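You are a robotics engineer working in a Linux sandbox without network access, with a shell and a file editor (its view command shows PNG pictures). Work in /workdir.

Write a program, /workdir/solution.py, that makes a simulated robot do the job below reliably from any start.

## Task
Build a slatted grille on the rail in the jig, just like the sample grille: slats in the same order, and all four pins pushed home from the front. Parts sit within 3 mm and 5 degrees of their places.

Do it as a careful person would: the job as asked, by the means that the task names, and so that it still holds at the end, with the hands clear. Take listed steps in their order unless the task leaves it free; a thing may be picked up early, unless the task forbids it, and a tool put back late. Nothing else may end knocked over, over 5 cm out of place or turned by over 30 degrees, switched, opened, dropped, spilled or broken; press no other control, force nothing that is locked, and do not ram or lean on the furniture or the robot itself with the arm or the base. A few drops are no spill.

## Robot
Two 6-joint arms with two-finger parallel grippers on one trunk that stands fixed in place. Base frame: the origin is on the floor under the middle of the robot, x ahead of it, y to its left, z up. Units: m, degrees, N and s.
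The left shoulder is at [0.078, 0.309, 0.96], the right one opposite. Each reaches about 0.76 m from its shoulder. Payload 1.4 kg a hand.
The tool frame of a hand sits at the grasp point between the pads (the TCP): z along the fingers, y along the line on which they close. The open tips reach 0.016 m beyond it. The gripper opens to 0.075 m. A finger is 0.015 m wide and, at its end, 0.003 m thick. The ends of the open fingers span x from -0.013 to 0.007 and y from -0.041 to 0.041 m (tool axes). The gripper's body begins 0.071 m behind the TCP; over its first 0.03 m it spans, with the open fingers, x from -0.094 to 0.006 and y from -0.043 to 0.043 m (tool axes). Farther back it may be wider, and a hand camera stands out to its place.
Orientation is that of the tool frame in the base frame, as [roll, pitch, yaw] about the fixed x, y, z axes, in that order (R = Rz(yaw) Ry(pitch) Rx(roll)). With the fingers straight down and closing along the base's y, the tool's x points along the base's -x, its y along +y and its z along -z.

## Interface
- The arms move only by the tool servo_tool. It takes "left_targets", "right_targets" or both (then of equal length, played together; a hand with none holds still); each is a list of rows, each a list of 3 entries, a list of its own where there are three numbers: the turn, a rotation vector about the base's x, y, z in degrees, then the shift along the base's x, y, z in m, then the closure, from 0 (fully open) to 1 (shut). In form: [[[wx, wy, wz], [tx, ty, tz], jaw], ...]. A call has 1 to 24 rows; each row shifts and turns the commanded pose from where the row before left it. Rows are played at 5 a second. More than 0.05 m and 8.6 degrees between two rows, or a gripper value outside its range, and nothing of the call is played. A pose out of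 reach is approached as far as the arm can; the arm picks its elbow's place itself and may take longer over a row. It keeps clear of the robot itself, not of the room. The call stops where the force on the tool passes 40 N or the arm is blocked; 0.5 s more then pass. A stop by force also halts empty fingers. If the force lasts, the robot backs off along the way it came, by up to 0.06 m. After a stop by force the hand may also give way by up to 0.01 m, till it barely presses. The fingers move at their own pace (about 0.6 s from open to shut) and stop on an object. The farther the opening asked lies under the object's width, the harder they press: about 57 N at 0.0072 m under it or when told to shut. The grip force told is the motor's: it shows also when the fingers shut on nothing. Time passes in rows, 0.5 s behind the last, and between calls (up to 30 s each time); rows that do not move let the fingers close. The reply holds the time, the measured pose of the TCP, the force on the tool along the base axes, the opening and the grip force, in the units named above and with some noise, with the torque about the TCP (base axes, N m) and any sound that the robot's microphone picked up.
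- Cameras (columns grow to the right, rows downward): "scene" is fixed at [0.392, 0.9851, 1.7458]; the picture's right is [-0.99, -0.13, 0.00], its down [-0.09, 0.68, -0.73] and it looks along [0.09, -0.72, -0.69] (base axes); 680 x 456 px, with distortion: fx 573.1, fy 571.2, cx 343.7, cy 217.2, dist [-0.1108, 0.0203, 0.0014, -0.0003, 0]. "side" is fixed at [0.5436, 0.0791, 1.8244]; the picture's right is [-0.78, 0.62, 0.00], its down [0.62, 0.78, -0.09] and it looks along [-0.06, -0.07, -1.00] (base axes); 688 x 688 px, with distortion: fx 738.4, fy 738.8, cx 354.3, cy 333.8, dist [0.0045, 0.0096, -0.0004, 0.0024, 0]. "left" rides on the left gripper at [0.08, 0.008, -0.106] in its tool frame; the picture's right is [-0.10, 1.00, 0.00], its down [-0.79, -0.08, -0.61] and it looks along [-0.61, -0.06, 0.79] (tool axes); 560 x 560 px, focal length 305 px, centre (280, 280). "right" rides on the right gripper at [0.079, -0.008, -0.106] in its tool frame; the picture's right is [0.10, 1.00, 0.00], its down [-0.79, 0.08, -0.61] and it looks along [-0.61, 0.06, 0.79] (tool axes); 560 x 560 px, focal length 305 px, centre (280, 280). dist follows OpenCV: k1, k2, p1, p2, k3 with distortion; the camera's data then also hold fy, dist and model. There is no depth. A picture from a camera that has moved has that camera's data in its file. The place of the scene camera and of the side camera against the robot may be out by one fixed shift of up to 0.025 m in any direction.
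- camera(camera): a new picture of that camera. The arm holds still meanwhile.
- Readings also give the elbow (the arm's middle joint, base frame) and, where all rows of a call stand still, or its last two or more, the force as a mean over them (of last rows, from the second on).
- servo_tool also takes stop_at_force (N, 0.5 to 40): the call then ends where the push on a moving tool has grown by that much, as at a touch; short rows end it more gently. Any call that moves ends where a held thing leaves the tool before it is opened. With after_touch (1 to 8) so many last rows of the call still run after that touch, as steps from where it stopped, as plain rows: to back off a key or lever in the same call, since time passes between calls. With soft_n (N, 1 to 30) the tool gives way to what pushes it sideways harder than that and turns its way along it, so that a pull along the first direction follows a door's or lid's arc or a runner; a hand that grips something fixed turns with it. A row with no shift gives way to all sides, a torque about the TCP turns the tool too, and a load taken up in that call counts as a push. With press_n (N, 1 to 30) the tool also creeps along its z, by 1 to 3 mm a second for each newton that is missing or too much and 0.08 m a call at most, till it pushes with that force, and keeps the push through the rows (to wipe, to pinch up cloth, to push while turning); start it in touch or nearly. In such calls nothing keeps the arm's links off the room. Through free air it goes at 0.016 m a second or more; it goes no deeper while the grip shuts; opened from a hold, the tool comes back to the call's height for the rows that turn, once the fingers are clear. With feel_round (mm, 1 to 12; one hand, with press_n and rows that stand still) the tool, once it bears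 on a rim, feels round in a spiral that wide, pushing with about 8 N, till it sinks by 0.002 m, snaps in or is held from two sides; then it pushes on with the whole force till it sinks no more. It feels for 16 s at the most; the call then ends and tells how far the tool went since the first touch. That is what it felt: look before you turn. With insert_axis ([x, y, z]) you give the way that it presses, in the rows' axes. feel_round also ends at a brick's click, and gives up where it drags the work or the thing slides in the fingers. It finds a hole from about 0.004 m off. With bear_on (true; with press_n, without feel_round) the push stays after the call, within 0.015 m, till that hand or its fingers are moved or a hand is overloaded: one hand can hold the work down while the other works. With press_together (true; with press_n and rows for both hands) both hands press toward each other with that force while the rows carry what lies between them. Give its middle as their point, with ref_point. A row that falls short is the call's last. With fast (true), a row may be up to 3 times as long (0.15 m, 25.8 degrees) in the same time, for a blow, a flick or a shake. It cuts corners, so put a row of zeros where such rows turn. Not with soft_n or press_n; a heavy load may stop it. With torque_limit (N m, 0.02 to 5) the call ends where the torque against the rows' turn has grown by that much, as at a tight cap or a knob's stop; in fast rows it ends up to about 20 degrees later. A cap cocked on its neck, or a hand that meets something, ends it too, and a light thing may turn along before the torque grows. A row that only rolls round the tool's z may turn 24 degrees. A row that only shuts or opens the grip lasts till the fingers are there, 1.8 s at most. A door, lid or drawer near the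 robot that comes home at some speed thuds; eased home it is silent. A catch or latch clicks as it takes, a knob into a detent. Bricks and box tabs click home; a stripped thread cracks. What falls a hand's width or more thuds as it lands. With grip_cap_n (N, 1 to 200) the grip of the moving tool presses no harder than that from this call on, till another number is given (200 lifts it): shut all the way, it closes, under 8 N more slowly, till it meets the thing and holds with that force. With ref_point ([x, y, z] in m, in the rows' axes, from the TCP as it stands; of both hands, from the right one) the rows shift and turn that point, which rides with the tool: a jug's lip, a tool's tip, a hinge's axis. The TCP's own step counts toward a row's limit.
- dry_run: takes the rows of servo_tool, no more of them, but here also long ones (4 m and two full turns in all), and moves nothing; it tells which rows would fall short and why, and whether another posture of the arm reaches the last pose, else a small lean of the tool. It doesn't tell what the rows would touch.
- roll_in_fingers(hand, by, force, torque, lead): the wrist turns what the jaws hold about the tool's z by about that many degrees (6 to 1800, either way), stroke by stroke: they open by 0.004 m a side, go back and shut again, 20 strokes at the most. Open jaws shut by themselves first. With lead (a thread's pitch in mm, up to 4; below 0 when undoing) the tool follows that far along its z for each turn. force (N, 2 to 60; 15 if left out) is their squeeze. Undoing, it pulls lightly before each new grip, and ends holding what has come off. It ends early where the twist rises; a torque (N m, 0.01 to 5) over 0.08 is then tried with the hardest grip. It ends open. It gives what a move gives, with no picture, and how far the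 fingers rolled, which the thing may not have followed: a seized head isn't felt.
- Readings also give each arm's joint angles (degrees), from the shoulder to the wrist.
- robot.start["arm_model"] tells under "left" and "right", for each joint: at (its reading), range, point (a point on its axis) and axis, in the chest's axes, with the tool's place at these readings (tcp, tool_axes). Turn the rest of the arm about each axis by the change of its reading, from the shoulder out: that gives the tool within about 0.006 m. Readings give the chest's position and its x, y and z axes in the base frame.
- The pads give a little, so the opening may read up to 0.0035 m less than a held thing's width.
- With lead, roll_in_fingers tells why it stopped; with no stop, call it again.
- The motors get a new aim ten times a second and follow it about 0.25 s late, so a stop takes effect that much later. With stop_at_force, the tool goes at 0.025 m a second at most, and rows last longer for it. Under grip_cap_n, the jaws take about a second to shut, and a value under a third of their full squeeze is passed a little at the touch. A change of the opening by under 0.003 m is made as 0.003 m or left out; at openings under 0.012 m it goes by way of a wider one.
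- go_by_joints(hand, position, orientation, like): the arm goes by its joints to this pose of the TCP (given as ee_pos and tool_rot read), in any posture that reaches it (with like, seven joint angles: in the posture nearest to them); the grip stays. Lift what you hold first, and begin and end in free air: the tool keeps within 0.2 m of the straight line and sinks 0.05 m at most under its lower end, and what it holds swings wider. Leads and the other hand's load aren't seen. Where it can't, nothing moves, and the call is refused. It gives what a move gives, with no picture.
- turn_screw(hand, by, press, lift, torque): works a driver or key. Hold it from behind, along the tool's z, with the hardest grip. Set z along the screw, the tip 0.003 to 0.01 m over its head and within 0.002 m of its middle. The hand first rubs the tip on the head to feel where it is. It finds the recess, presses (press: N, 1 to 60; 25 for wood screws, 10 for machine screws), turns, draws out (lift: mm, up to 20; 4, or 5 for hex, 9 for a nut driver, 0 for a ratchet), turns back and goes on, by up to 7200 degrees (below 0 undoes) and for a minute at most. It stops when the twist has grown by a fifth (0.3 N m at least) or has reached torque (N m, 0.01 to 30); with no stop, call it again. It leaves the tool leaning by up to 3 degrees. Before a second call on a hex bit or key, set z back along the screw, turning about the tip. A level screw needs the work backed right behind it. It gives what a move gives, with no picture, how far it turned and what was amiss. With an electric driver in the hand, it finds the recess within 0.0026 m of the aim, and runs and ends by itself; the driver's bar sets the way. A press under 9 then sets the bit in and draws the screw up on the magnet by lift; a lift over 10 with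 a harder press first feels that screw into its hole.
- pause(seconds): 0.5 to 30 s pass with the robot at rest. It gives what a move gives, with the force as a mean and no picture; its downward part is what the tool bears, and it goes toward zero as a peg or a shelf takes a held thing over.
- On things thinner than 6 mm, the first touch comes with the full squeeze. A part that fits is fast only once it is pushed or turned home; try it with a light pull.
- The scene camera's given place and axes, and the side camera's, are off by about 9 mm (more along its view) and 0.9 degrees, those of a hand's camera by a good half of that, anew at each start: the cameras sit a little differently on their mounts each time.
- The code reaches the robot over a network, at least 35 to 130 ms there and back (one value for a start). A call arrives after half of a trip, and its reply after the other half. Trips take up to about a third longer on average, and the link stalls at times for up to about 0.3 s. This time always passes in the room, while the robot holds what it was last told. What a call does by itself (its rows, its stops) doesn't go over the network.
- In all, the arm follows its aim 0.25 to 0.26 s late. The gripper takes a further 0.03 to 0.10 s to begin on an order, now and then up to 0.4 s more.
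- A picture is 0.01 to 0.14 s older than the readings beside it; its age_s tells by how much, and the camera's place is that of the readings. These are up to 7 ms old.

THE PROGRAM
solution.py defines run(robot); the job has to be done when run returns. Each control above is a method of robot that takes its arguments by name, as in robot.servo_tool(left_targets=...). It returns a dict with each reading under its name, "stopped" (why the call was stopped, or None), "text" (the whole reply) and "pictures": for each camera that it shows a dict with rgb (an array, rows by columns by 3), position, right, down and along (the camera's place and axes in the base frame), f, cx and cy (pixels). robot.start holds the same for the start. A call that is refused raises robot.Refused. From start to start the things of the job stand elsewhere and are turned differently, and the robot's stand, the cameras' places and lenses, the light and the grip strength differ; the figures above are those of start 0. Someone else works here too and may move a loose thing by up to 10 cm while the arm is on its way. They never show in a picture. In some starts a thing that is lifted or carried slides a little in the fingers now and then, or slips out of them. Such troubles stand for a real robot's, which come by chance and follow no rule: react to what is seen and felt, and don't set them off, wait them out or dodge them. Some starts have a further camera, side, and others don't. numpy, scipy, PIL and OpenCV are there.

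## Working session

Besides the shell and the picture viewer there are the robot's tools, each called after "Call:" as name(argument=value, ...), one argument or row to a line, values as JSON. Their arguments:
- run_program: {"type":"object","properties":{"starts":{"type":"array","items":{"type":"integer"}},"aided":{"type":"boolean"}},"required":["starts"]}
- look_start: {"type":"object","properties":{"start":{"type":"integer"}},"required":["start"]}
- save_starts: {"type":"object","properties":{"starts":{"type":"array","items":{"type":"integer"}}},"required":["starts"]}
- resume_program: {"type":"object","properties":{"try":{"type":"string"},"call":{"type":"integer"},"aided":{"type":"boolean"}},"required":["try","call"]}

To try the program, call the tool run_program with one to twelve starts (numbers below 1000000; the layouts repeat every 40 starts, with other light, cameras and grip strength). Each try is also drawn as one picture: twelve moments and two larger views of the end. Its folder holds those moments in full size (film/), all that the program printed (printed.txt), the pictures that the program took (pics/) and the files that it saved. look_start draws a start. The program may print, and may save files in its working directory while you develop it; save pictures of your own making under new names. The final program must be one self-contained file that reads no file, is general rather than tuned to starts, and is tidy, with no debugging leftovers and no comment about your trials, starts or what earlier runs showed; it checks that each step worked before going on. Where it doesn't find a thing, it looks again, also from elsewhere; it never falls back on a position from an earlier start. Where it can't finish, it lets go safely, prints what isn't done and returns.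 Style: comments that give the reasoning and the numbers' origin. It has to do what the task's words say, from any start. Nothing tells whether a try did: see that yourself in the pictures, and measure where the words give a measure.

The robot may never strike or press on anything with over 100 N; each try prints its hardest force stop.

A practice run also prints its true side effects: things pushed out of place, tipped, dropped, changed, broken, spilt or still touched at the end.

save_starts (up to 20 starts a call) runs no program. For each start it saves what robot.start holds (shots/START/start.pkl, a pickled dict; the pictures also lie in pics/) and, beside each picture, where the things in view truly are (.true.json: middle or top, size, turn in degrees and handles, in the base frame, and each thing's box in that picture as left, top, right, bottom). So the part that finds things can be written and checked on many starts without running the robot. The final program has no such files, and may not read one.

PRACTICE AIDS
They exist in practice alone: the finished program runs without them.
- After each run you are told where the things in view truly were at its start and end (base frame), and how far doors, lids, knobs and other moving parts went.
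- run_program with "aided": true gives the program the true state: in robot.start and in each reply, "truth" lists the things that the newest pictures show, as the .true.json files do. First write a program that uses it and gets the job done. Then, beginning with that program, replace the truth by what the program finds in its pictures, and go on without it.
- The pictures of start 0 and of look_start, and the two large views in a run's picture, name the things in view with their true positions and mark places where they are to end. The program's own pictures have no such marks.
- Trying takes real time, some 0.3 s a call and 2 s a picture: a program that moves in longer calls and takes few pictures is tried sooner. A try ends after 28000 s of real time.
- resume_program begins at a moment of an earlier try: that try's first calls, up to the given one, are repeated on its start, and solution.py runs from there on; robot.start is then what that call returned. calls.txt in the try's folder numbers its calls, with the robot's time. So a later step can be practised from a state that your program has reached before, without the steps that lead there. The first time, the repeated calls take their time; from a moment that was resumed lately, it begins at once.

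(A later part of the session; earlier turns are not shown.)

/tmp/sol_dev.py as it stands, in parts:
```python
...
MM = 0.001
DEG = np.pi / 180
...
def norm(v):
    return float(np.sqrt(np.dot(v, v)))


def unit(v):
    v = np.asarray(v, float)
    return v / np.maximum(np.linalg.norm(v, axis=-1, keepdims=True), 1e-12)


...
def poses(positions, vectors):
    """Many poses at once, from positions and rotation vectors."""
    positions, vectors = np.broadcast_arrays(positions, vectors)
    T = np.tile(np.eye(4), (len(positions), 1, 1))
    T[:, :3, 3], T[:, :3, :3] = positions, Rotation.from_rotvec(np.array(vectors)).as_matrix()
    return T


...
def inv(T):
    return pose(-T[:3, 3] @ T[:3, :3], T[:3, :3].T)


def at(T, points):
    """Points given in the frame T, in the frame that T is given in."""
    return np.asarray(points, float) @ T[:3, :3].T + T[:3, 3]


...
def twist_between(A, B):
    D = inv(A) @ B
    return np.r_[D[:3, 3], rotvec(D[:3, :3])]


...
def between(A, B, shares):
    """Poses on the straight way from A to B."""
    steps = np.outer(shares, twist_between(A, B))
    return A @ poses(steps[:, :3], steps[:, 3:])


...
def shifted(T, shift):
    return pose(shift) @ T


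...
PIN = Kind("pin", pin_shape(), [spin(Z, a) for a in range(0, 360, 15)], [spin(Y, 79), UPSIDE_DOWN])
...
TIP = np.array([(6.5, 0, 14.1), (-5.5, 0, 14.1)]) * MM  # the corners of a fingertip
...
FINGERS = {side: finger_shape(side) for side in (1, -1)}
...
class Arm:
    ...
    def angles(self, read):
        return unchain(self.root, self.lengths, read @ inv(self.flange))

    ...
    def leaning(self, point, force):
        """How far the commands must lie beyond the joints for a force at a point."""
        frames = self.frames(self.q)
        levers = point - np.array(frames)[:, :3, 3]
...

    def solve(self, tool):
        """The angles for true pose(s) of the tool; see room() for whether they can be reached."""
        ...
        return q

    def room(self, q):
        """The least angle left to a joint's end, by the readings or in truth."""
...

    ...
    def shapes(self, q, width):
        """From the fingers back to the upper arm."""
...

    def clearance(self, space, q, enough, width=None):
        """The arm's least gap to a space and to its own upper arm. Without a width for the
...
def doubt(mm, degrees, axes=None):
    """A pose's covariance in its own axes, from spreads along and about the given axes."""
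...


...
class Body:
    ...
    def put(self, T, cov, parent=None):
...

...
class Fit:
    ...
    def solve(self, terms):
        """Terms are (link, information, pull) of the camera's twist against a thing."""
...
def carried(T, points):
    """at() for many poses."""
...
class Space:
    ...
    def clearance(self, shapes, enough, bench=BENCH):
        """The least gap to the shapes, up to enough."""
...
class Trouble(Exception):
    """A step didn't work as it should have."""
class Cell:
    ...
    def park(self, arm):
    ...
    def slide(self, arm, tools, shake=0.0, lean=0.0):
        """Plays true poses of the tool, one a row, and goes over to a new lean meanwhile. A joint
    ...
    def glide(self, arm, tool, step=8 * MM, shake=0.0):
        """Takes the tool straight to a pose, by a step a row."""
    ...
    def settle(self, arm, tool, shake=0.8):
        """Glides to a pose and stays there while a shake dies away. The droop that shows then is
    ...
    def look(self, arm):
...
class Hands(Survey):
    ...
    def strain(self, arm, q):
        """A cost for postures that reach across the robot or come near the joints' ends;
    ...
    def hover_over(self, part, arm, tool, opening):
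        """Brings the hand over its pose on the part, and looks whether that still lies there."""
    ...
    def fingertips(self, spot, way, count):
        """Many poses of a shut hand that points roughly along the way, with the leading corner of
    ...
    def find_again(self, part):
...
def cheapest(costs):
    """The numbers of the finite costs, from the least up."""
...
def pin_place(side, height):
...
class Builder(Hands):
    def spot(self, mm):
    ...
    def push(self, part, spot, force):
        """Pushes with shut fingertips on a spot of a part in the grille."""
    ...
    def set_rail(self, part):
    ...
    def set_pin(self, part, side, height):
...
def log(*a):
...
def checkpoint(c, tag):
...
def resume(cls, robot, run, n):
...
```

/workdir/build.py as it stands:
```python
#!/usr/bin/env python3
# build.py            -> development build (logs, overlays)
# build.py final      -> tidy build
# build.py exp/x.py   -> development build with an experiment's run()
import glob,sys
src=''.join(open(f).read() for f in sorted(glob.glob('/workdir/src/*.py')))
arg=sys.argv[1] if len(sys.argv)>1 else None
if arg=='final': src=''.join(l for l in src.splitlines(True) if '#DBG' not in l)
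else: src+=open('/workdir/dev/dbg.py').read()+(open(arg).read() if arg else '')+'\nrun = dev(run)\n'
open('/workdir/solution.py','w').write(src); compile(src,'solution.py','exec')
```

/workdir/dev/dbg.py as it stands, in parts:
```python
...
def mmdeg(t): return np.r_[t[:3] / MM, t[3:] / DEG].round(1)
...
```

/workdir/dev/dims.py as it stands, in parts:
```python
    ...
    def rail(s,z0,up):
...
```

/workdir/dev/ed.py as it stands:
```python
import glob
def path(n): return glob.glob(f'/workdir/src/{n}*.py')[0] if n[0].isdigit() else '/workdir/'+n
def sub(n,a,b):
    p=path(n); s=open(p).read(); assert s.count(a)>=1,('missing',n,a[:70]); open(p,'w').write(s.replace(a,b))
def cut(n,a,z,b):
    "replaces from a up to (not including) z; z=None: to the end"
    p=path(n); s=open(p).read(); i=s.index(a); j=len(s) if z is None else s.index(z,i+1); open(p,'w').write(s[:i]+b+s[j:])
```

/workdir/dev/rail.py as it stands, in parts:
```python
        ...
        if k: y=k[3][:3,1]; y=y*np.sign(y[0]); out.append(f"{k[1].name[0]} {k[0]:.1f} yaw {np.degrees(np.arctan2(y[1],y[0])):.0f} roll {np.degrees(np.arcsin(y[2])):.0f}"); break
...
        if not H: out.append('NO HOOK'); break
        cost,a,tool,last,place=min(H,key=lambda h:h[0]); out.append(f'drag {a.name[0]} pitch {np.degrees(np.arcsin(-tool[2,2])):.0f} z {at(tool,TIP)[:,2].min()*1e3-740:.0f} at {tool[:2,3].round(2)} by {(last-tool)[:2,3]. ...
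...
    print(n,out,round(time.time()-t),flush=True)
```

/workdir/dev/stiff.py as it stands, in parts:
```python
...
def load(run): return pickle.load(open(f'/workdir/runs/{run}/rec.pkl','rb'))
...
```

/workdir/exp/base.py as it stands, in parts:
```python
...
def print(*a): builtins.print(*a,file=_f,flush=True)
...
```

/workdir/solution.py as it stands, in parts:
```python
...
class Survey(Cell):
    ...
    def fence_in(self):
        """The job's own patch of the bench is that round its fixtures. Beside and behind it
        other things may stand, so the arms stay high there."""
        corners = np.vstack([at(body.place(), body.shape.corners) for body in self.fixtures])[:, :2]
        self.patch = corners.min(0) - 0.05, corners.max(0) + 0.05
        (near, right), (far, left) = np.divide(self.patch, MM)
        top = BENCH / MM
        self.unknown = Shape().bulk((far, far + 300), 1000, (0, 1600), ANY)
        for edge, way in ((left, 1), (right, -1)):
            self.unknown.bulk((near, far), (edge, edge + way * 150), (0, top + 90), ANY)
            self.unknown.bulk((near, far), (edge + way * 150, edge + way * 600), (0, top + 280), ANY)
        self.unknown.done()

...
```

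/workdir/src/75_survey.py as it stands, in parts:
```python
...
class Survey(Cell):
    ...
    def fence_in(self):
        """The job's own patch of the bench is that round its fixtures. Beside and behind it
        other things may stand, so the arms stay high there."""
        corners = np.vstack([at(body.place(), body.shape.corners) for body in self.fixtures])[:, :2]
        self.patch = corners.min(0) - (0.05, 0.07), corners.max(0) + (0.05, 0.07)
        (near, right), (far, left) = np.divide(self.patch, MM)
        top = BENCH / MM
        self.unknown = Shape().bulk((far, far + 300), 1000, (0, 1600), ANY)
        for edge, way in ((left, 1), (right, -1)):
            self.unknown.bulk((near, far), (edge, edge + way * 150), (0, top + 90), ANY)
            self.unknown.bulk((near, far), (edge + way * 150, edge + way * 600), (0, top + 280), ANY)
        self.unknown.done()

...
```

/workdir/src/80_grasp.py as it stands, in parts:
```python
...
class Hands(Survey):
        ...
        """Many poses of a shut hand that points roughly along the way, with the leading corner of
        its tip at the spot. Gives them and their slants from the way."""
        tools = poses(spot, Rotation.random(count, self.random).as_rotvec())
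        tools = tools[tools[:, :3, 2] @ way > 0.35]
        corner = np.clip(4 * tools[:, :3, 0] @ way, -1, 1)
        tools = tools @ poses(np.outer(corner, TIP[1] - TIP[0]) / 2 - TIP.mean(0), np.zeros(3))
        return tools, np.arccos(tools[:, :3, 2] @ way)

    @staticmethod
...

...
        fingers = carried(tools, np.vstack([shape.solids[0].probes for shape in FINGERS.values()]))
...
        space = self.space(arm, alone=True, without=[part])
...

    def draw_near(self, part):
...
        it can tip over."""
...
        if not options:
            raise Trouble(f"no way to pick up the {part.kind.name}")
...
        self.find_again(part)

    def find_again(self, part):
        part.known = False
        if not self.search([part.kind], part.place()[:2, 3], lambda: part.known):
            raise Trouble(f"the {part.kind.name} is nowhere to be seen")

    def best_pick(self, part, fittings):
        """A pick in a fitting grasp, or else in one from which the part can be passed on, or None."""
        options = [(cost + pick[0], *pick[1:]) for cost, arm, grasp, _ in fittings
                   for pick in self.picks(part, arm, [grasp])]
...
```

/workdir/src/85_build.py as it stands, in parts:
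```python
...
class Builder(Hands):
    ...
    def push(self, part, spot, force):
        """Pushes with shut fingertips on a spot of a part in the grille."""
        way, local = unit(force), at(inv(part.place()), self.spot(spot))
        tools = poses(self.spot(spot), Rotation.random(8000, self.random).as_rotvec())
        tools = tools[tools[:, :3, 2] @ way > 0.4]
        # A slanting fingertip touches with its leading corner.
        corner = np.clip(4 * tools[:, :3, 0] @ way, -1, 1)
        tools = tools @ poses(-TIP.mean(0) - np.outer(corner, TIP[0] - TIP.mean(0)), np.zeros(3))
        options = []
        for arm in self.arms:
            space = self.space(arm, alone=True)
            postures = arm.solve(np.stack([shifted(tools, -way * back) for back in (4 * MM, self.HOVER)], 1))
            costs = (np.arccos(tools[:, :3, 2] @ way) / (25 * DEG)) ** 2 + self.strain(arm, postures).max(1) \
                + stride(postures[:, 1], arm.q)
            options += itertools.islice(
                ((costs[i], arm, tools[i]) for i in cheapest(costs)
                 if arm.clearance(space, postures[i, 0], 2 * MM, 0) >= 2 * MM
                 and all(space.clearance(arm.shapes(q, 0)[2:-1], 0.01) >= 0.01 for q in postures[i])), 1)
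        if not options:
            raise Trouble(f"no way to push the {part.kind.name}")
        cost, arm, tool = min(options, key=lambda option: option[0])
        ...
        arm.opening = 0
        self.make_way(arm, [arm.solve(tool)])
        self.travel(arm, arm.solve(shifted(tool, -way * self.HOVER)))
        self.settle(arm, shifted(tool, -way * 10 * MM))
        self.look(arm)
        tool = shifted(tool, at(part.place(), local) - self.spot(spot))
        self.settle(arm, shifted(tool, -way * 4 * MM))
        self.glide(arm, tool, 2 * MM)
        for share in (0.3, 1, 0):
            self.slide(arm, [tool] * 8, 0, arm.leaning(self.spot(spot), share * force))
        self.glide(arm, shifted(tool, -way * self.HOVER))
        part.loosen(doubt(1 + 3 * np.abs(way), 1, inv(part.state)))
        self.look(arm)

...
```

View /workdir/dev/a.png

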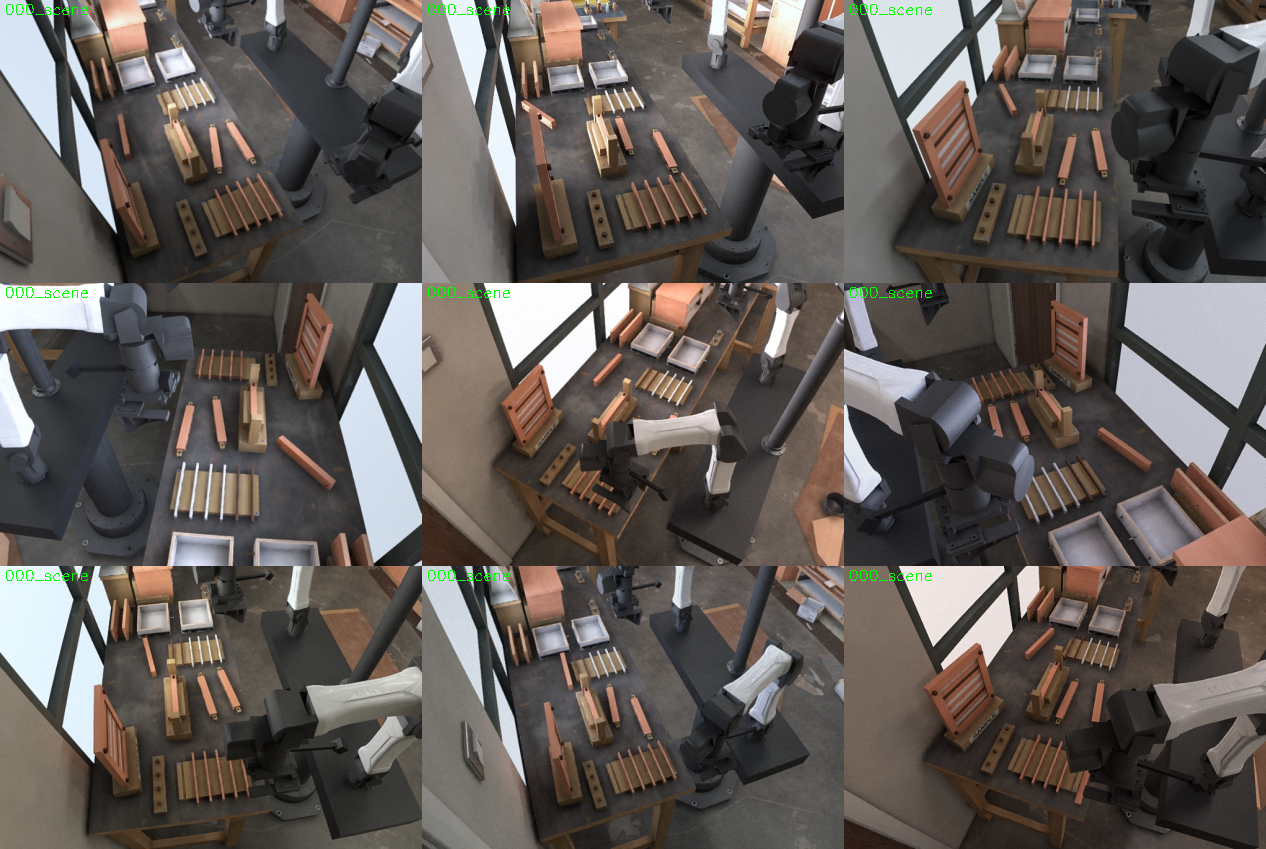

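```bash
cd /workdir && cat > /tmp/e.py <<'E'
from ed import *
cut('80','    def hooks(','    def find_again(','''    @staticmethod
    def remoteness(arm, part, places):
        """How far off a bar's better end is for a grasp. Across the arm's way it needs a hand that
        points straight down, which reaches 0.11 m less far than one at 45 degrees."""
        ends = (carried(places, np.outer((1, -1), Y) * (part.kind.half[1] - 0.02)) - arm.root[:3, 3]) * (1, 1, 0)
        across = np.abs(np.cross(unit(ends), places[:, None, :3, 1])[..., 2])
        return (np.linalg.norm(ends, axis=2) + 0.11 * across).min(1)

    def drags(self, part, arm):
        """Ways to put shut fingers beside a bar's end, or over its far edge, and to drag that end
        over the bench: (cost, arm, the tool's first and last pose, the bar's last pose)."""
        T, corners = part.place(), at(part.place(), part.shape.corners)
        tools, slant = self.fingertips(np.zeros(3), -Z, 400000)
        along, heading, length, raised = self.random.uniform((-1, -np.pi, 0.04, 0), (1, np.pi, 0.12, 1), (len(tools), 4)).T
        along = np.sign(along) * (part.kind.half[1] - 0.02) - 0.025 * along
        way, across = np.c_[np.cos(heading), np.sin(heading), 0 * heading], unit(np.cross(T[:3, 1], Z))
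        ahead = np.outer(np.sign(way @ across), across)
        grab, half = at(T, np.outer(along, Y)), np.ptp(corners @ across) / 2
        tools[:, :3, 3] += (grab - ahead * (half + 12 * MM)) * (1, 1, 0) + Z * (corners[:, 2].min() + 5 * MM)
        likely = (np.abs(way @ across) > 0.75) & (arm.room(arm.angles(tools)) > 0)
        tools, slant, along, length, raised, way, ahead, grab = (
            a[likely] for a in (tools, slant, along, length, raised, way, ahead, grab))
        fingers = carried(tools, np.vstack([shape.solids[0].probes for shape in FINGERS.values()]))
        over = np.einsum("hnj,hj->hn", fingers - grab[:, None], ahead) > -half
        lift = np.max(over * (corners[:, 2].max() - fingers[..., 2]), 1)
        tools[:, 2, 3] += lift
        # The hand gets steeper as it goes, and the bar turns about its centre of percussion.
        tips, pull = carried(tools, TIP).mean(1), way * length[:, None]
        lasts = poses(tips + pull + 12 * MM * way, 0.5 * raised[:, None] * np.cross(tools[:, :3, 2], -Z)) \\
            @ poses(-tips, np.zeros(3)) @ tools
        lever = np.outer(along + part.kind.half[1] ** 2 / 3 / along, T[:3, 1])
        places = poses(grab + pull, np.cross(unit(lever), unit(lever + pull))) @ poses(-grab, np.zeros(3)) @ T
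        path = np.stack([tools, lasts, shifted(tools, Z * self.HOVER), shifted(lasts, Z * self.HOVER)], 1)
        postures = arm.solve(path)
        costs = self.remoteness(arm, part, places) / 0.015 + lift / 0.015 + slant + self.strain(arm, postures).max(1) / 2
        space = self.space(arm, alone=True, without=[part])
        for i in cheapest(costs)[:4000]:
            if space.clearance([(part.shape, place) for place in between(T, places[i], (1, 0.6))], 0.015, 0) >= 0.015 \\
                    and all(space.clearance(arm.shapes(q, 0)[:2], 0.008, 0) >= 0.008
                            and space.clearance(arm.shapes(q, 0)[2:-1], 0.01) >= 0.01
                            for q in (*postures[i], postures[i, :2].mean(0))):
                yield costs[i], arm, tools[i], lasts[i], places[i]

    def draw_near(self, part):
        """Swings a bar that can't be grasped as it lies. Dragged by an end, it slides round before
        it can tip over."""
        options = [] if part.parent or part.kind is PIN else [
            drag for arm in self.arms for drag in itertools.islice(self.drags(part, arm), 1)]
        if not options:
            raise Trouble(f"no way to pick up the {part.kind.name}")
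        cost, arm, first, last, place = min(options, key=lambda option: option[0])
        log("DRAG", arm.name, first[:3, 2].round(2), first[:3, 3].round(3), last[:3, 3].round(3), place[:3, 3].round(3), place[:2, 1].round(2))  #DBG
        first, last, place = inv(part.place()) @ np.array([first, last, place])
        self.hover_over(part, arm, first, 0)
        first, last, place = part.place() @ np.array([first, last, place])
        self.settle(arm, shifted(first, 3 * MM * Z))
        self.glide(arm, shifted(first, -3 * MM * Z), 2 * MM)
        self.glide(arm, shifted(last, -3 * MM * Z), 4 * MM)
        self.glide(arm, shifted(between(last, first, [0.06])[0], Z * self.HOVER))
        part.put(place, doubt(0, 0))
        self.find_again(part)

''')
sub('75','corners.min(0) - 0.05, corners.max(0) + 0.05','corners.min(0) - (0.05, 0.07), corners.max(0) + (0.05, 0.07)')
cut('dev/rail.py',"        H=[","    print(n,out","""        H=[h for a in c.arms for h in itertools.islice(c.drags(p,a),1)]
        if not H: out.append('NO HOOK'); break
        cost,a,tool,last,place=min(H,key=lambda h:h[0]); out.append(f'drag {a.name[0]} pitch {np.degrees(np.arcsin(-tool[2,2])):.0f} z {at(tool,TIP)[:,2].min()*1e3-740:.0f} at {tool[:2,3].round(2)} by {(last-tool)[:2,3].round(2)}')
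        p.state=place
""")
E
./py /tmp/e.py; (./py dev/rail.py 5 14 16 17 18 > /tmp/r1 2>&1 & ./py dev/rail.py 22 24 28 34 37 38 > /tmp/r2 2>&1; wait); cat /tmp/r1 /tmp/r2 | tr -d "'"
```

```text
5 [drag r pitch 23 z 30 at [ 0.79 -0.2 ] by [-0.13 -0.01], r 2.2 yaw 0 roll 0] 2
14 [drag r pitch 36 z 26 at [ 0.76 -0.31] by [-0.1   0.01], r 5.8 yaw -15 roll 10] 2
16 [drag r pitch 29 z 32 at [ 0.77 -0.22] by [-0.1  -0.08], r 1.8 yaw -0 roll 0] 2
17 [drag r pitch 44 z 30 at [ 0.69 -0.06] by [-0.06 -0.12], r 1.4 yaw -0 roll 0] 2
18 [drag r pitch 39 z 25 at [ 0.74 -0.21] by [-0.08 -0.  ], r 5.8 yaw -15 roll -10] 2
22 [drag r pitch 32 z 28 at [ 0.7  -0.05] by [-0.11 -0.05], r 1.9 yaw -0 roll -0] 4
24 [r 10.6 yaw -31 roll 19] 0
28 [drag r pitch 43 z 21 at [ 0.72 -0.25] by [-0.07  0.01], r 7.3 yaw -16 roll 20] 2
34 [drag r pitch 30 z 28 at [ 0.73 -0.17] by [-0.04 -0.07], r 2.1 yaw 0 roll 0] 2
37 [drag r pitch 42 z 21 at [ 0.72 -0.16] by [-0.1   0.07], r 1.5 yaw -0 roll -0] 2
38 [drag r pitch 29 z 29 at [ 0.79 -0.18] by [-0.11 -0.02], r 7.0 yaw -0 roll -20] 2
```

```bash
cd /workdir && cat > /tmp/e.py <<'E'
from ed import *
sub('80','''        along, heading, length, raised = self.random.uniform((-1, -np.pi, 0.04, 0), (1, np.pi, 0.12, 1), (len(tools), 4)).T
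''','''        along, heading, length, raised, behind = self.random.uniform(
            (-1, -np.pi, 0.04, 0, 0.01), (1, np.pi, 0.12, 1, 0.03), (len(tools), 5)).T
''')
sub('80','ahead * (half + 12 * MM)','ahead * (half + behind[:, None])')
sub('80','''        tools, slant, along, length, raised, way, ahead, grab = (
            a[likely] for a in (tools, slant, along, length, raised, way, ahead, grab))''','''        tools, slant, along, length, raised, way, ahead, grab = (
            a[likely] for a in (tools, slant, along, length, raised, way, ahead, grab))''')
sub('80','tips + pull + 12 * MM * way','tips + pull')
sub('80','/ 0.015 + lift / 0.015 + slant','/ 0.015 + (lift / 0.01) ** 2 + slant')
E
./py /tmp/e.py; (./py dev/rail.py 5 14 16 17 18 > /tmp/r1 2>&1 & ./py dev/rail.py 22 28 34 37 38 > /tmp/r2 2>&1; wait); cat /tmp/r1 /tmp/r2 | tr -d "'"
cat > exp/t4.py <<'E'
def run(robot):
    c=resume(Builder, robot, '020_start17', 152)
    c.set_rail(c.parts[2]); checkpoint(c,'rail')
    for p,(h,side) in zip(c.parts[14:],itertools.product((270,69),(1,-1))):
        c.set_pin(p,side,h); checkpoint(c,'pin')
E
./build.py exp/t4.py
```

```text
5 [drag r pitch 25 z 31 at [ 0.79 -0.2 ] by [-0.11 -0.02], r 4.1 yaw -0 roll -10] 2
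14 [drag r pitch 36 z 12 at [ 0.75 -0.19] by [-0.04 -0.03], r 9.4 yaw 30 roll 10] 2
16 [drag r pitch 25 z 26 at [ 0.77 -0.21] by [-0.07 -0.09], r 2.0 yaw 0 roll 0] 2
17 [drag r pitch 45 z 17 at [ 0.7  -0.05] by [-0.06 -0.06], r 7.1 yaw 16 roll 20] 2
18 [drag r pitch 44 z 5 at [ 0.75 -0.2 ] by [-0.06  0.02], r 4.2 yaw -0 roll -10] 2
22 [drag r pitch 40 z 5 at [ 0.7  -0.02] by [-0.05 -0.07], r 5.8 yaw 0 roll 20] 4
28 [drag r pitch 34 z 23 at [ 0.73 -0.25] by [-0.05  0.02], r 5.8 yaw -15 roll 10] 2
34 [drag r pitch 45 z 22 at [ 0.72 -0.14] by [-0.05 -0.07], r 1.8 yaw -0 roll 0] 2
37 [drag r pitch 40 z 21 at [ 0.72 -0.18] by [-0.09  0.  ], r 3.9 yaw -0 roll 10] 2
38 [drag r pitch 30 z 28 at [ 0.79 -0.17] by [-0.03 -0.03], drag r pitch 31 z 21 at [ 0.78 -0.22] by [-0.1  -0.04], r 4.5 yaw -0 roll -10] 4
```

Call:
resume_program(
  try="020_start17",
  call=152,
  aided=true,
)

```text
start 17: the program ran to its end; ended at 921 s after 248 calls; force stops 0; side effects: none; picture: runs/025_start17/film.png
truly, at the start (base frame, m): grille stile middle [0.304, 0.042, 0.749], turned -12.0 degrees; grille stile middle [0.415, -0.002, 0.749], turned -1.0 degrees; white slat middle [0.305, -0.25, 0.754], turned -90.0 degrees; beech slat middle [0.305, 0.29, 0.758], turned -90.0 degrees; walnut slat middle [0.457, -0.25, 0.754], turned -90.0 degrees; beech slat middle [0.343, 0.29, 0.758], turned -90.0 degrees; white slat middle [0.343, -0.25, 0.754], turned -90.0 degrees; beech slat middle [0.381, 0.29, 0.758], turned -90.0 degrees; white slat middle [0.381, -0.25, 0.754], turned -90.0 degrees; beech slat middle [0.419, 0.29, 0.758], turned -90.0 degrees; walnut slat middle [0.495, -0.25, 0.754], turned -90.0 degrees; beech slat middle [0.457, 0.29, 0.758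], turned -90.0 degrees; white slat middle [0.419, -0.25, 0.754], turned -90.0 degrees; top grille rail middle [0.709, -0.12, 0.756], turned -62.0 degrees; walnut pin middle [0.57, 0.358, 0.757], turned -90.0 degrees; walnut pin middle [0.57, 0.313, 0.757], turned -90.0 degrees
truly, at the end (base frame, m): grille stile middle [0.495, -0.066, 0.909], turned 90.0 degrees; grille stile middle [0.495, 0.107, 0.909], turned -90.0 degrees; white slat middle [0.305, -0.25, 0.754], turned -90.0 degrees; beech slat middle [0.305, 0.29, 0.758], turned -90.0 degrees; walnut slat middle [0.457, -0.25, 0.754], turned -90.0 degrees; beech slat middle [0.343, 0.29, 0.758], turned -90.0 degrees; white slat middle [0.343, -0.25, 0.754], turned -90.0 degrees; beech slat middle [0.381, 0.29, 0.758], turned -90.0 degrees; white slat middle [0.495, 0.02, 0.826], turned 90.0 degrees; beech slat middle [0.419, 0.29, 0.758], turned -90.0 degrees; walnut slat middle [0.495, -0.25, 0.754], turned -90.0 degrees; beech slat middle [0.457, 0.29, 0.758], turned -90.0 degrees; white slat middle [0.419, -0.25, 0.754], turned -90.0 degrees; top grille rail middle [0.495, 0.02, 1.015], turned 90.0 degrees; walnut pin middle [0.485, 0.109, 1.009], turned 115.0 degrees; walnut pin middle [0.484, 0.109, 0.808], turned 118.0 degrees
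```

```bash
cd /workdir
./lg 025 150 | head -120; grep CHECKPOINT runs/025*/out.txt | tr '\n' ' '
```

```text
[152] DRAG right [ 0.65  0.23 -0.73] [ 0.688 -0.056  0.768] [ 0.611 -0.067  0.77 ] [ 0.643 -0.114  0.756] [ 0.82 -0.57]
[166] PICK top rail right 6.7 [ -4.6 -40.5  12.6 107.2  97.5  -9.4] [ 14. -13.  21.  49. -14.  56.]
[173] PASS 6.2 [ 0.29 -0.08  0.85] [ 0.8  0.3 -0.5] [1. 0. 0.] -12 [ 16. -62. 109.  27.  48.  35.] [-52. -69.  99.  31. -35.  91.]
[188]   SURPRISE [0.82 0.93]
[191]   SEEK 0 [0. 0. 0.] [-0.4 -1.3  0.6]
[192]   SWING 0.7 [-0.2 -0.6  0.5]
[193]   SWING 1.2 [-0.7 -0.4  0.5]
[196]   SEEN [-3.7 -0.8  0.1] [0.  0.1 0.2]
[198]   SEEK 1 [-0.  -0.1  0. ] [-1.  -1.8  0.4]
[199]   SWING 0.7 [-0.6 -0.7  0.1]
[200]   SWING 1.2 [-1.8 -1.9 -0.1]
[203]   SEEN [-1.3 -1.7  0.6] [-0.4 -0.9  0.3]
[206]   SEEK 2 [0.2 0.4 0. ] [  0.   -0.2 -11.9]
[209]   SEEN [ -0.9   0.9 -11.7] [-0.5  0.1 -1.8]
[211]   SEEK 0 [0. 0. 0.] [ -1.4   0.7 -16.8]
[214]   SEEN [ -1.2   0.4 -10.3] [ 0.1  1.1 -1.9]
[217] DOWN [[-0.7, -0.1, 2.2], [-0.4, -0.1, 0.5]]
[221] SET top rail [-0.6 -0.7 -0.4 -0.1 -0.3  0. ]
[221] PUSH left 4.0 [ 0.46 -0.36 -0.81] [-39. -70.  64.  59.   1.  95.]
[225]   SURPRISE [0.82 0.89]
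[232] PUSHED [[-0.5, -0.2, -0.9], [-1.2, -0.2, -0.2]]
[232] PICK pin left 0.8 [   0.    -1.6   16.3 -122.  -122.   -10.7] [ -3. -29.  47.  68.  13.  86.]
[246]   SEEK 0 [0. 0. 0.] [6.7 4.3 8.8]
[248]   confirm pin 0.72 0.73 [ 0.   0.4  1.  -1.6  4.7 -1.1]
[249]   confirm pin 0.65 0.85 [-1.5 -1.7  5.3  2.9 -9.3  1.7]
[249]   SEEN [ 0.4 -0.9  4.2] [-0.1 -1.3  1.9]
[251]   SEEK 1 [ 0.   0.7 -1. ] [7.7 4.1 8.2]
[253]   confirm pin 0.64 0.82 [-0.   0.3 -5.5  1.7  2.2  0.4]
[254]   SURPRISE [0.82 0.9 ]
[254]   SEEN [11.6  1.4  2. ] [ 1.  -0.9  2.3]
[256] FORCE 5 [3.2 5.2 2.4]
[257] FORCE 12 [8.5 7.4 3.1]
[258] FORCE 20 [11.9  9.2  4.5]
[259] FORCE 28 [16.5 11.1  6.7]
[260] FORCE 0 [ 0.1 -0.2  2.8]
[264] SET pin [-0.6 -0.1  2.9  1.1 -1.6 -0. ]
[264] PICK pin left 1.3 [  -0.6   -2.3   16.5 -134.8 -103.5  -17.8] [-15. -30.  51.  64.  18.  89.]
[277]   confirm pin 0.64 0.88 [-0.2 -0.5  3.2  2.5 -2.7 -0.9]
[282]   SEEK 0 [0. 0. 0.] [10.9 12.7  5.5]
[284]   confirm pin 0.74 0.69 [ 0.8  0.  -1.5 -9.8  3.4 -0.5]
[285]   SURPRISE [0.83 0.89]
[285]   confirm pin 0.76 0.69 [ 0.   0.1  0.5  1.7  0.3 -1. ]
[285]   SEEN [6.8 2.3 3.8] [2.4 2.8 1.3]
[287] FORCE 5 [5.5 5.4 3.1]
[288] FORCE 12 [10.4  7.5  2.8]
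[289] FORCE 20 [16.6  9.7  2.9]
[290] FORCE 28 [20.6 11.4  3.1]
[291] FORCE 0 [ 0.7 -0.8  1.1]
[295] SET pin [0.  0.  0.5 0.7 0.3 0. ]
[295] PICK pin left 1.4 [  -0.8   -3.    16.6 -131.9 -101.2  -23.3] [-11. -31.  56.  60.  24.  93.]
[310]   SEEK 0 [0. 0. 0.] [1.4 0.8 5. ]
[311]   SWING 0.7 [1.6 0.4 1.9]
[312]   SWING 1.2 [ 1.6 -0.4  2.2]
[315]   SEEN [ 0.  -3.2  1.6] [ 0.2 -1.   0.4]
[318]   SEEK 1 [ 0.   0.5 -0.2] [2.2 0.2 5.6]
[319]   SWING 0.7 [ 2.2 -0.6  3.9]
[320]   SWING 1.2 [ 2.1 -0.3  3. ]
[323]   SEEN [ 0.9 -2.5  2.1] [-0.2 -1.5  1.5]
[325]   SEEK 2 [ 0.   1.  -0.9] [ 3.2 -0.   7.1]
[326]   SWING 0.7 [ 3.3 -0.1  4.4]
[327]   SWING 1.2 [ 3.  -0.1  5. ]
[330]   SEEN [-1.  -2.7  3.2] [-0.  -3.   2.6]
[332]   SEEK 3 [ 0.   2.  -1.7] [1.6 1.4 2.6]
[333]   SWING 0.7 [8.5 1.6 4. ]
[336]   SEEN [ 8.4 -0.   1.6] [ 1.5 -0.2  1.4]
[338] FORCE 5 [0.5 2.2 1.6]
[339] FORCE 12 [2.1 3.2 3.1]
[340] FORCE 20 [3.9 4.3 4.8]
[341] FORCE 28 [5.4 5.  6.4]
[342] FORCE 0 [-0.2  1.2  0.7]
[346] SET pin [-1.5 -0.9  3.2 -0.8 -0.1 -0.3]
[346] PICK pin left 2.5 [ -1.    3.7  16.6 128.8 -98.8  28.6] [   3.  -34.   64.   51.  -23. -104.]
[348]   confirm pin 0.73 0.81 [ 0.  -0.2 -0.2 -1.5  0.2 -3.4]
[354]   confirm pin 0.79 0.88 [ 0.3  0.6  2.6 11.1  1.8 -1.7]
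[364]   SEEK 0 [0. 0. 0.] [2.5 2.4 4.6]
[365]   SWING 0.7 [2.8 0.9 2.9]
[366]   SWING 1.2 [2.8 0.2 2.9]
[369]   SEEN [-1.  -4.4  3.6] [-0.7 -2.5  3.5]
[372]   SEEK 1 [ 0.   1.3 -1.7] [2.8 1.6 4.7]
[373]   SWING 0.7 [2.8 0.3 2.7]
[374]   SWING 1.2 [ 3.  -0.3  1.6]
[377]   SEEN [-2.  -1.9  0.3] [-1.2 -1.8  1.1]
[379]   SEEK 2 [ 0.   1.5 -1.4] [2.9 3.  4.4]
[380]   SWING 0.7 [2.9 1.4 3.1]
[381]   SWING 1.2 [2.9 1.5 3.2]
[384]   SEEN [-1.8 -1.7  3.6] [-0.6 -2.1  4. ]
[386]   SEEK 3 [ 0.   1.8 -2.7] [1.8 5.  1.4]
[387]   SWING 0.7 [7.3 3.2 1.1]
[390]   SEEN [2.5 0.3 0.4] [-0.   0.1  2.2]
[392] FORCE 5 [-1.7  2.7  0.5]
[393] FORCE 12 [0.6 4.9 1.7]
[394] FORCE 20 [3.1 7.  2.7]
[395] FORCE 28 [5.2 9.2 4.3]
[396] FORCE 0 [-3.8  0.6 -0.3]
[400] SET pin [-1.6 -0.5  2.  -0.2 -0.4  0.1]
[400] real 738 cpu 106
[232] CHECKPOINT rail [264] CHECKPOINT pin [295] CHECKPOINT pin [346] CHECKPOINT pin [400] CHECKPOINT pin 
```

View /workdir/runs/025_start17/film.png

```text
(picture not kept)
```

```bash
cd /workdir && python3 dev/mont.py dev/a.png 3 0.5 runs/025*/o0{234,263,264,295,346,400}.jpg; python3 - <<'E'
import pickle
s,rec=pickle.load(open('/workdir/runs/025_start17/rec.pkl','rb'))
for n,name,k,r in rec:
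    if n in (234,248,249,253,254,255,256,257,258,259,260,261,262,263,264,285,295,336,346,390,400):
        print(n,[(t['centre']) for t in r.get('truth') or [] if 'pin' in t['name'] and t['centre'][2]>.78])
print([t for t in rec[-1][3]['truth'] if 'pin' in t['name']][:1])
E
```

```text
234 []
248 [[0.48, 0.108, 1.013]]
249 [[0.48, 0.107, 1.013]]
253 [[0.486, 0.108, 1.011]]
254 [[0.486, 0.108, 1.011]]
255 [[0.485, 0.108, 1.011]]
256 [[0.493, 0.112, 1.011]]
257 [[0.497, 0.112, 1.011]]
258 [[0.5, 0.113, 1.012]]
259 [[0.504, 0.113, 1.013]]
260 [[0.491, 0.108, 1.011]]
261 [[0.487, 0.109, 1.01]]
262 [[0.486, 0.109, 1.01]]
263 [[0.486, 0.109, 1.01]]
264 [[0.486, 0.109, 1.01]]
285 [[0.495, 0.108, 1.01]]
295 [[0.485, 0.109, 1.01]]
336 [[0.485, 0.109, 1.01], [0.482, 0.109, 0.809]]
346 [[0.485, 0.109, 1.01], [0.487, 0.109, 0.809]]
390 [[0.485, 0.109, 1.009], [0.484, 0.109, 0.808]]
400 [[0.485, 0.109, 1.009], [0.484, 0.109, 0.808]]
[{'name': 'walnut pin', 'centre': [0.485, 0.109, 1.009], 'size': [0.013, 0.013, 0.026], 'yaw': 115.0, 'tilt': 96, 'foot_top_z': [1.0, 1.019]}]
```

View /workdir/dev/a.png

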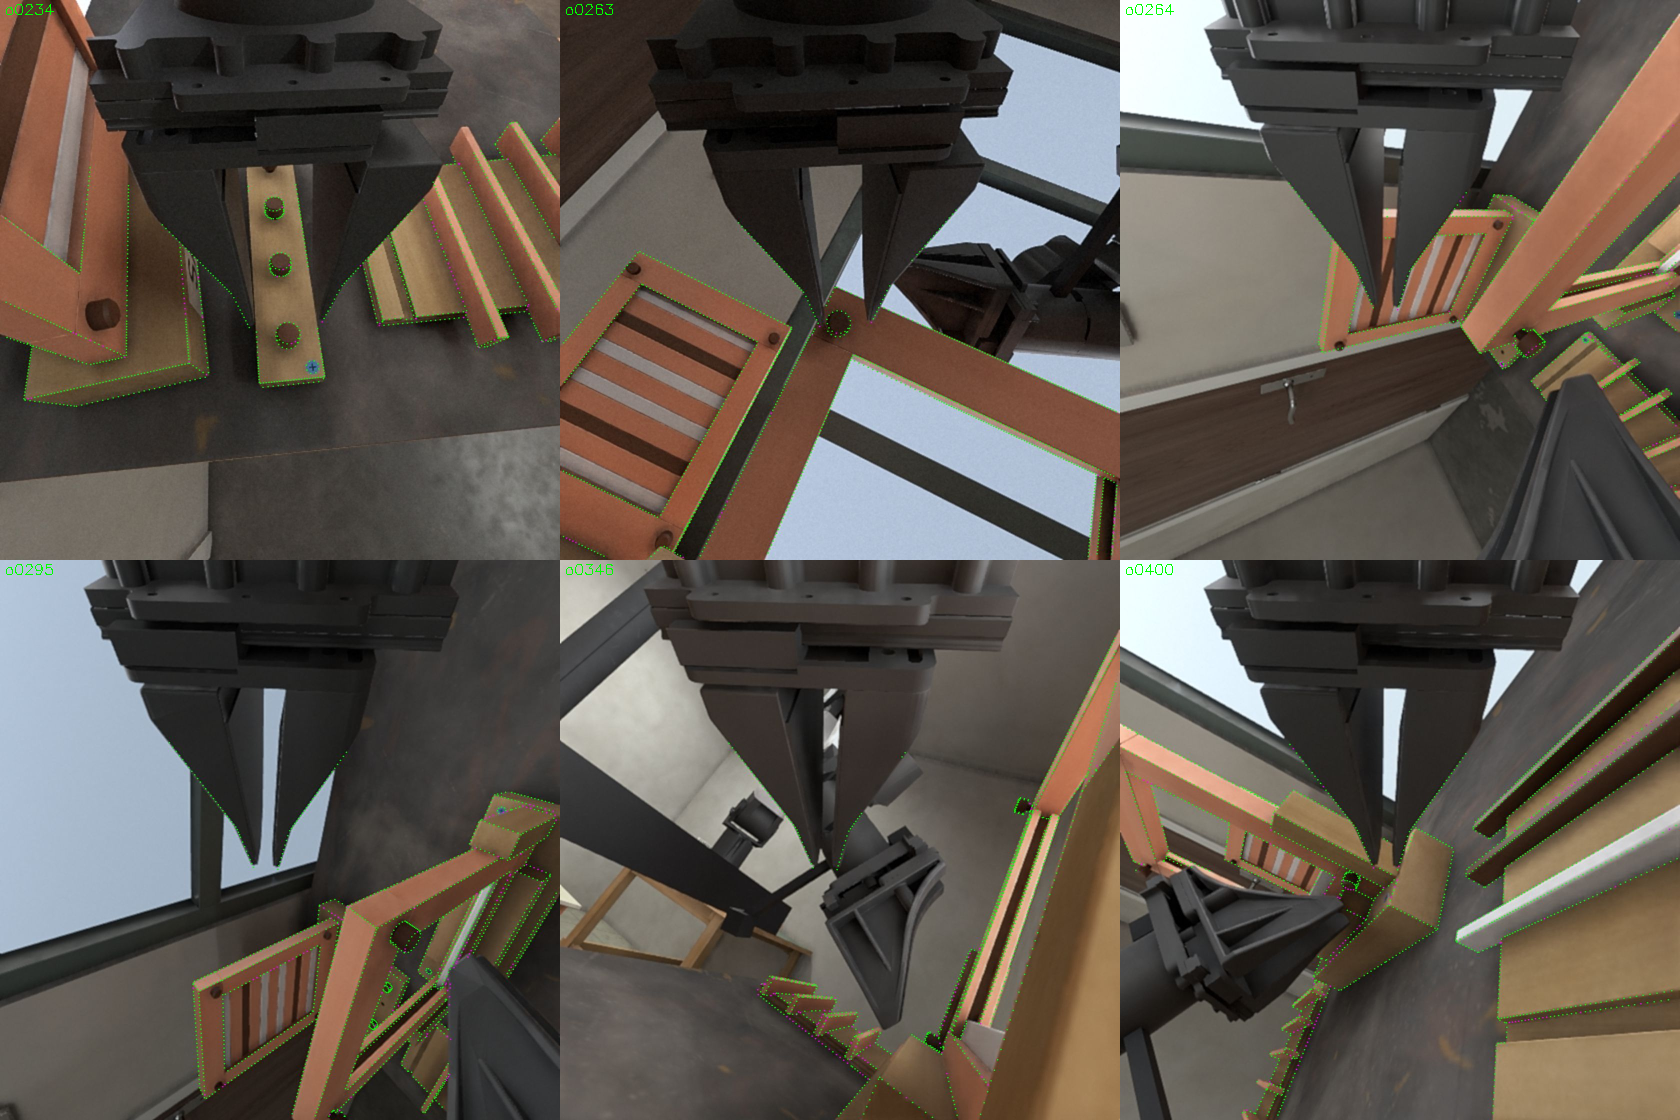

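```bash
cd /workdir && cat > /tmp/e.py <<'E'
from ed import *
cut('85','        tools = poses(self.spot(spot), Rotation.random','        options = []','''        tools, slant = self.fingertips(self.spot(spot), way, 8000)
''')
sub('85','(np.arccos(tools[:, :3, 2] @ way) / (25 * DEG)) ** 2','(slant / (25 * DEG)) ** 2')
sub('85','''        for share in (0.3, 1, 0):
            self.slide(arm, [tool] * 8, 0, arm.leaning(self.spot(spot), share * force))
''','''        for share in (0.1, 0.2, 0, 0.4, 0, 0.7, 0, 1, 0):
            self.slide(arm, [tool] * 8, 0, arm.leaning(self.spot(spot), share * force))
            log("  SHARE", share, ((arm.place() - tool)[:3, 3] / MM).round(1), pins(self))  #DBG
''')
open('/workdir/dev/dbg.py','a').write('''def pins(c): return [(t['centre'], t.get('tilt')) for t in getattr(c.robot, '__dict__', {}).get('truth', []) if 'pin' in t['name'] or 'top' in t['name']]
''')
E
./py /tmp/e.py; cat > exp/t4.py <<'E'
def run(robot):
    c=resume(Builder, robot, '025_start17', 400)
    for p,(h,side) in zip(c.parts[14:],itertools.product((270,69),(1,-1))):
        head=at(p.state,Z*9*MM)/MM
        c.push(p,head,(12 if h>100 else 25)*X); log('PIN',mmdeg(twist_between(pin_place(side,h),p.state)),pins(c))
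    for a in c.arms: c.park(a)
    for _ in range(2): robot.pause(seconds=20); c.look(c.arms[0]); log(pins(c))
E
./build.py exp/t4.py
```

```text
(no output)
```

Call:
resume_program(
  try="025_start17",
  call=400,
  aided=true,
)

```text
start 17: the program ran to its end; ended at 1121 s after 75 calls; force stops 0; side effects: none; picture: runs/026_start17/film.png
truly, at the start (base frame, m): grille stile middle [0.304, 0.042, 0.749], turned -12.0 degrees; grille stile middle [0.415, -0.002, 0.749], turned -1.0 degrees; white slat middle [0.305, -0.25, 0.754], turned -90.0 degrees; beech slat middle [0.305, 0.29, 0.758], turned -90.0 degrees; walnut slat middle [0.457, -0.25, 0.754], turned -90.0 degrees; beech slat middle [0.343, 0.29, 0.758], turned -90.0 degrees; white slat middle [0.343, -0.25, 0.754], turned -90.0 degrees; beech slat middle [0.381, 0.29, 0.758], turned -90.0 degrees; white slat middle [0.381, -0.25, 0.754], turned -90.0 degrees; beech slat middle [0.419, 0.29, 0.758], turned -90.0 degrees; walnut slat middle [0.495, -0.25, 0.754], turned -90.0 degrees; beech slat middle [0.457, 0.29, 0.758], turned -90.0 degrees; white slat middle [0.419, -0.25, 0.754], turned -90.0 degrees; top grille rail middle [0.709, -0.12, 0.756], turned -62.0 degrees; walnut pin middle [0.57, 0.358, 0.757], turned -90.0 degrees; walnut pin middle [0.57, 0.313, 0.757], turned -90.0 degrees
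truly, at the end (base frame, m): grille stile middle [0.495, -0.066, 0.909], turned 90.0 degrees; grille stile middle [0.495, 0.108, 0.909], turned -90.0 degrees; white slat middle [0.305, -0.25, 0.754], turned -90.0 degrees; beech slat middle [0.305, 0.29, 0.758], turned -90.0 degrees; walnut slat middle [0.457, -0.25, 0.754], turned -90.0 degrees; beech slat middle [0.343, 0.29, 0.758], turned -90.0 degrees; white slat middle [0.343, -0.25, 0.754], turned -90.0 degrees; beech slat middle [0.381, 0.29, 0.758], turned -90.0 degrees; white slat middle [0.495, 0.021, 0.826], turned 90.0 degrees; beech slat middle [0.419, 0.29, 0.758], turned -90.0 degrees; walnut slat middle [0.495, -0.25, 0.754], turned -90.0 degrees; beech slat middle [0.457, 0.29, 0.758], turned -90.0 degrees; white slat middle [0.419, -0.25, 0.754], turned -90.0 degrees; top grille rail middle [0.601, -0.141, 0.749], turned 108.0 degrees; walnut pin middle [0.339, 0.073, 0.745], turned 72.0 degrees; walnut pin middle [0.489, 0.11, 0.809], turned 99.0 degrees
```

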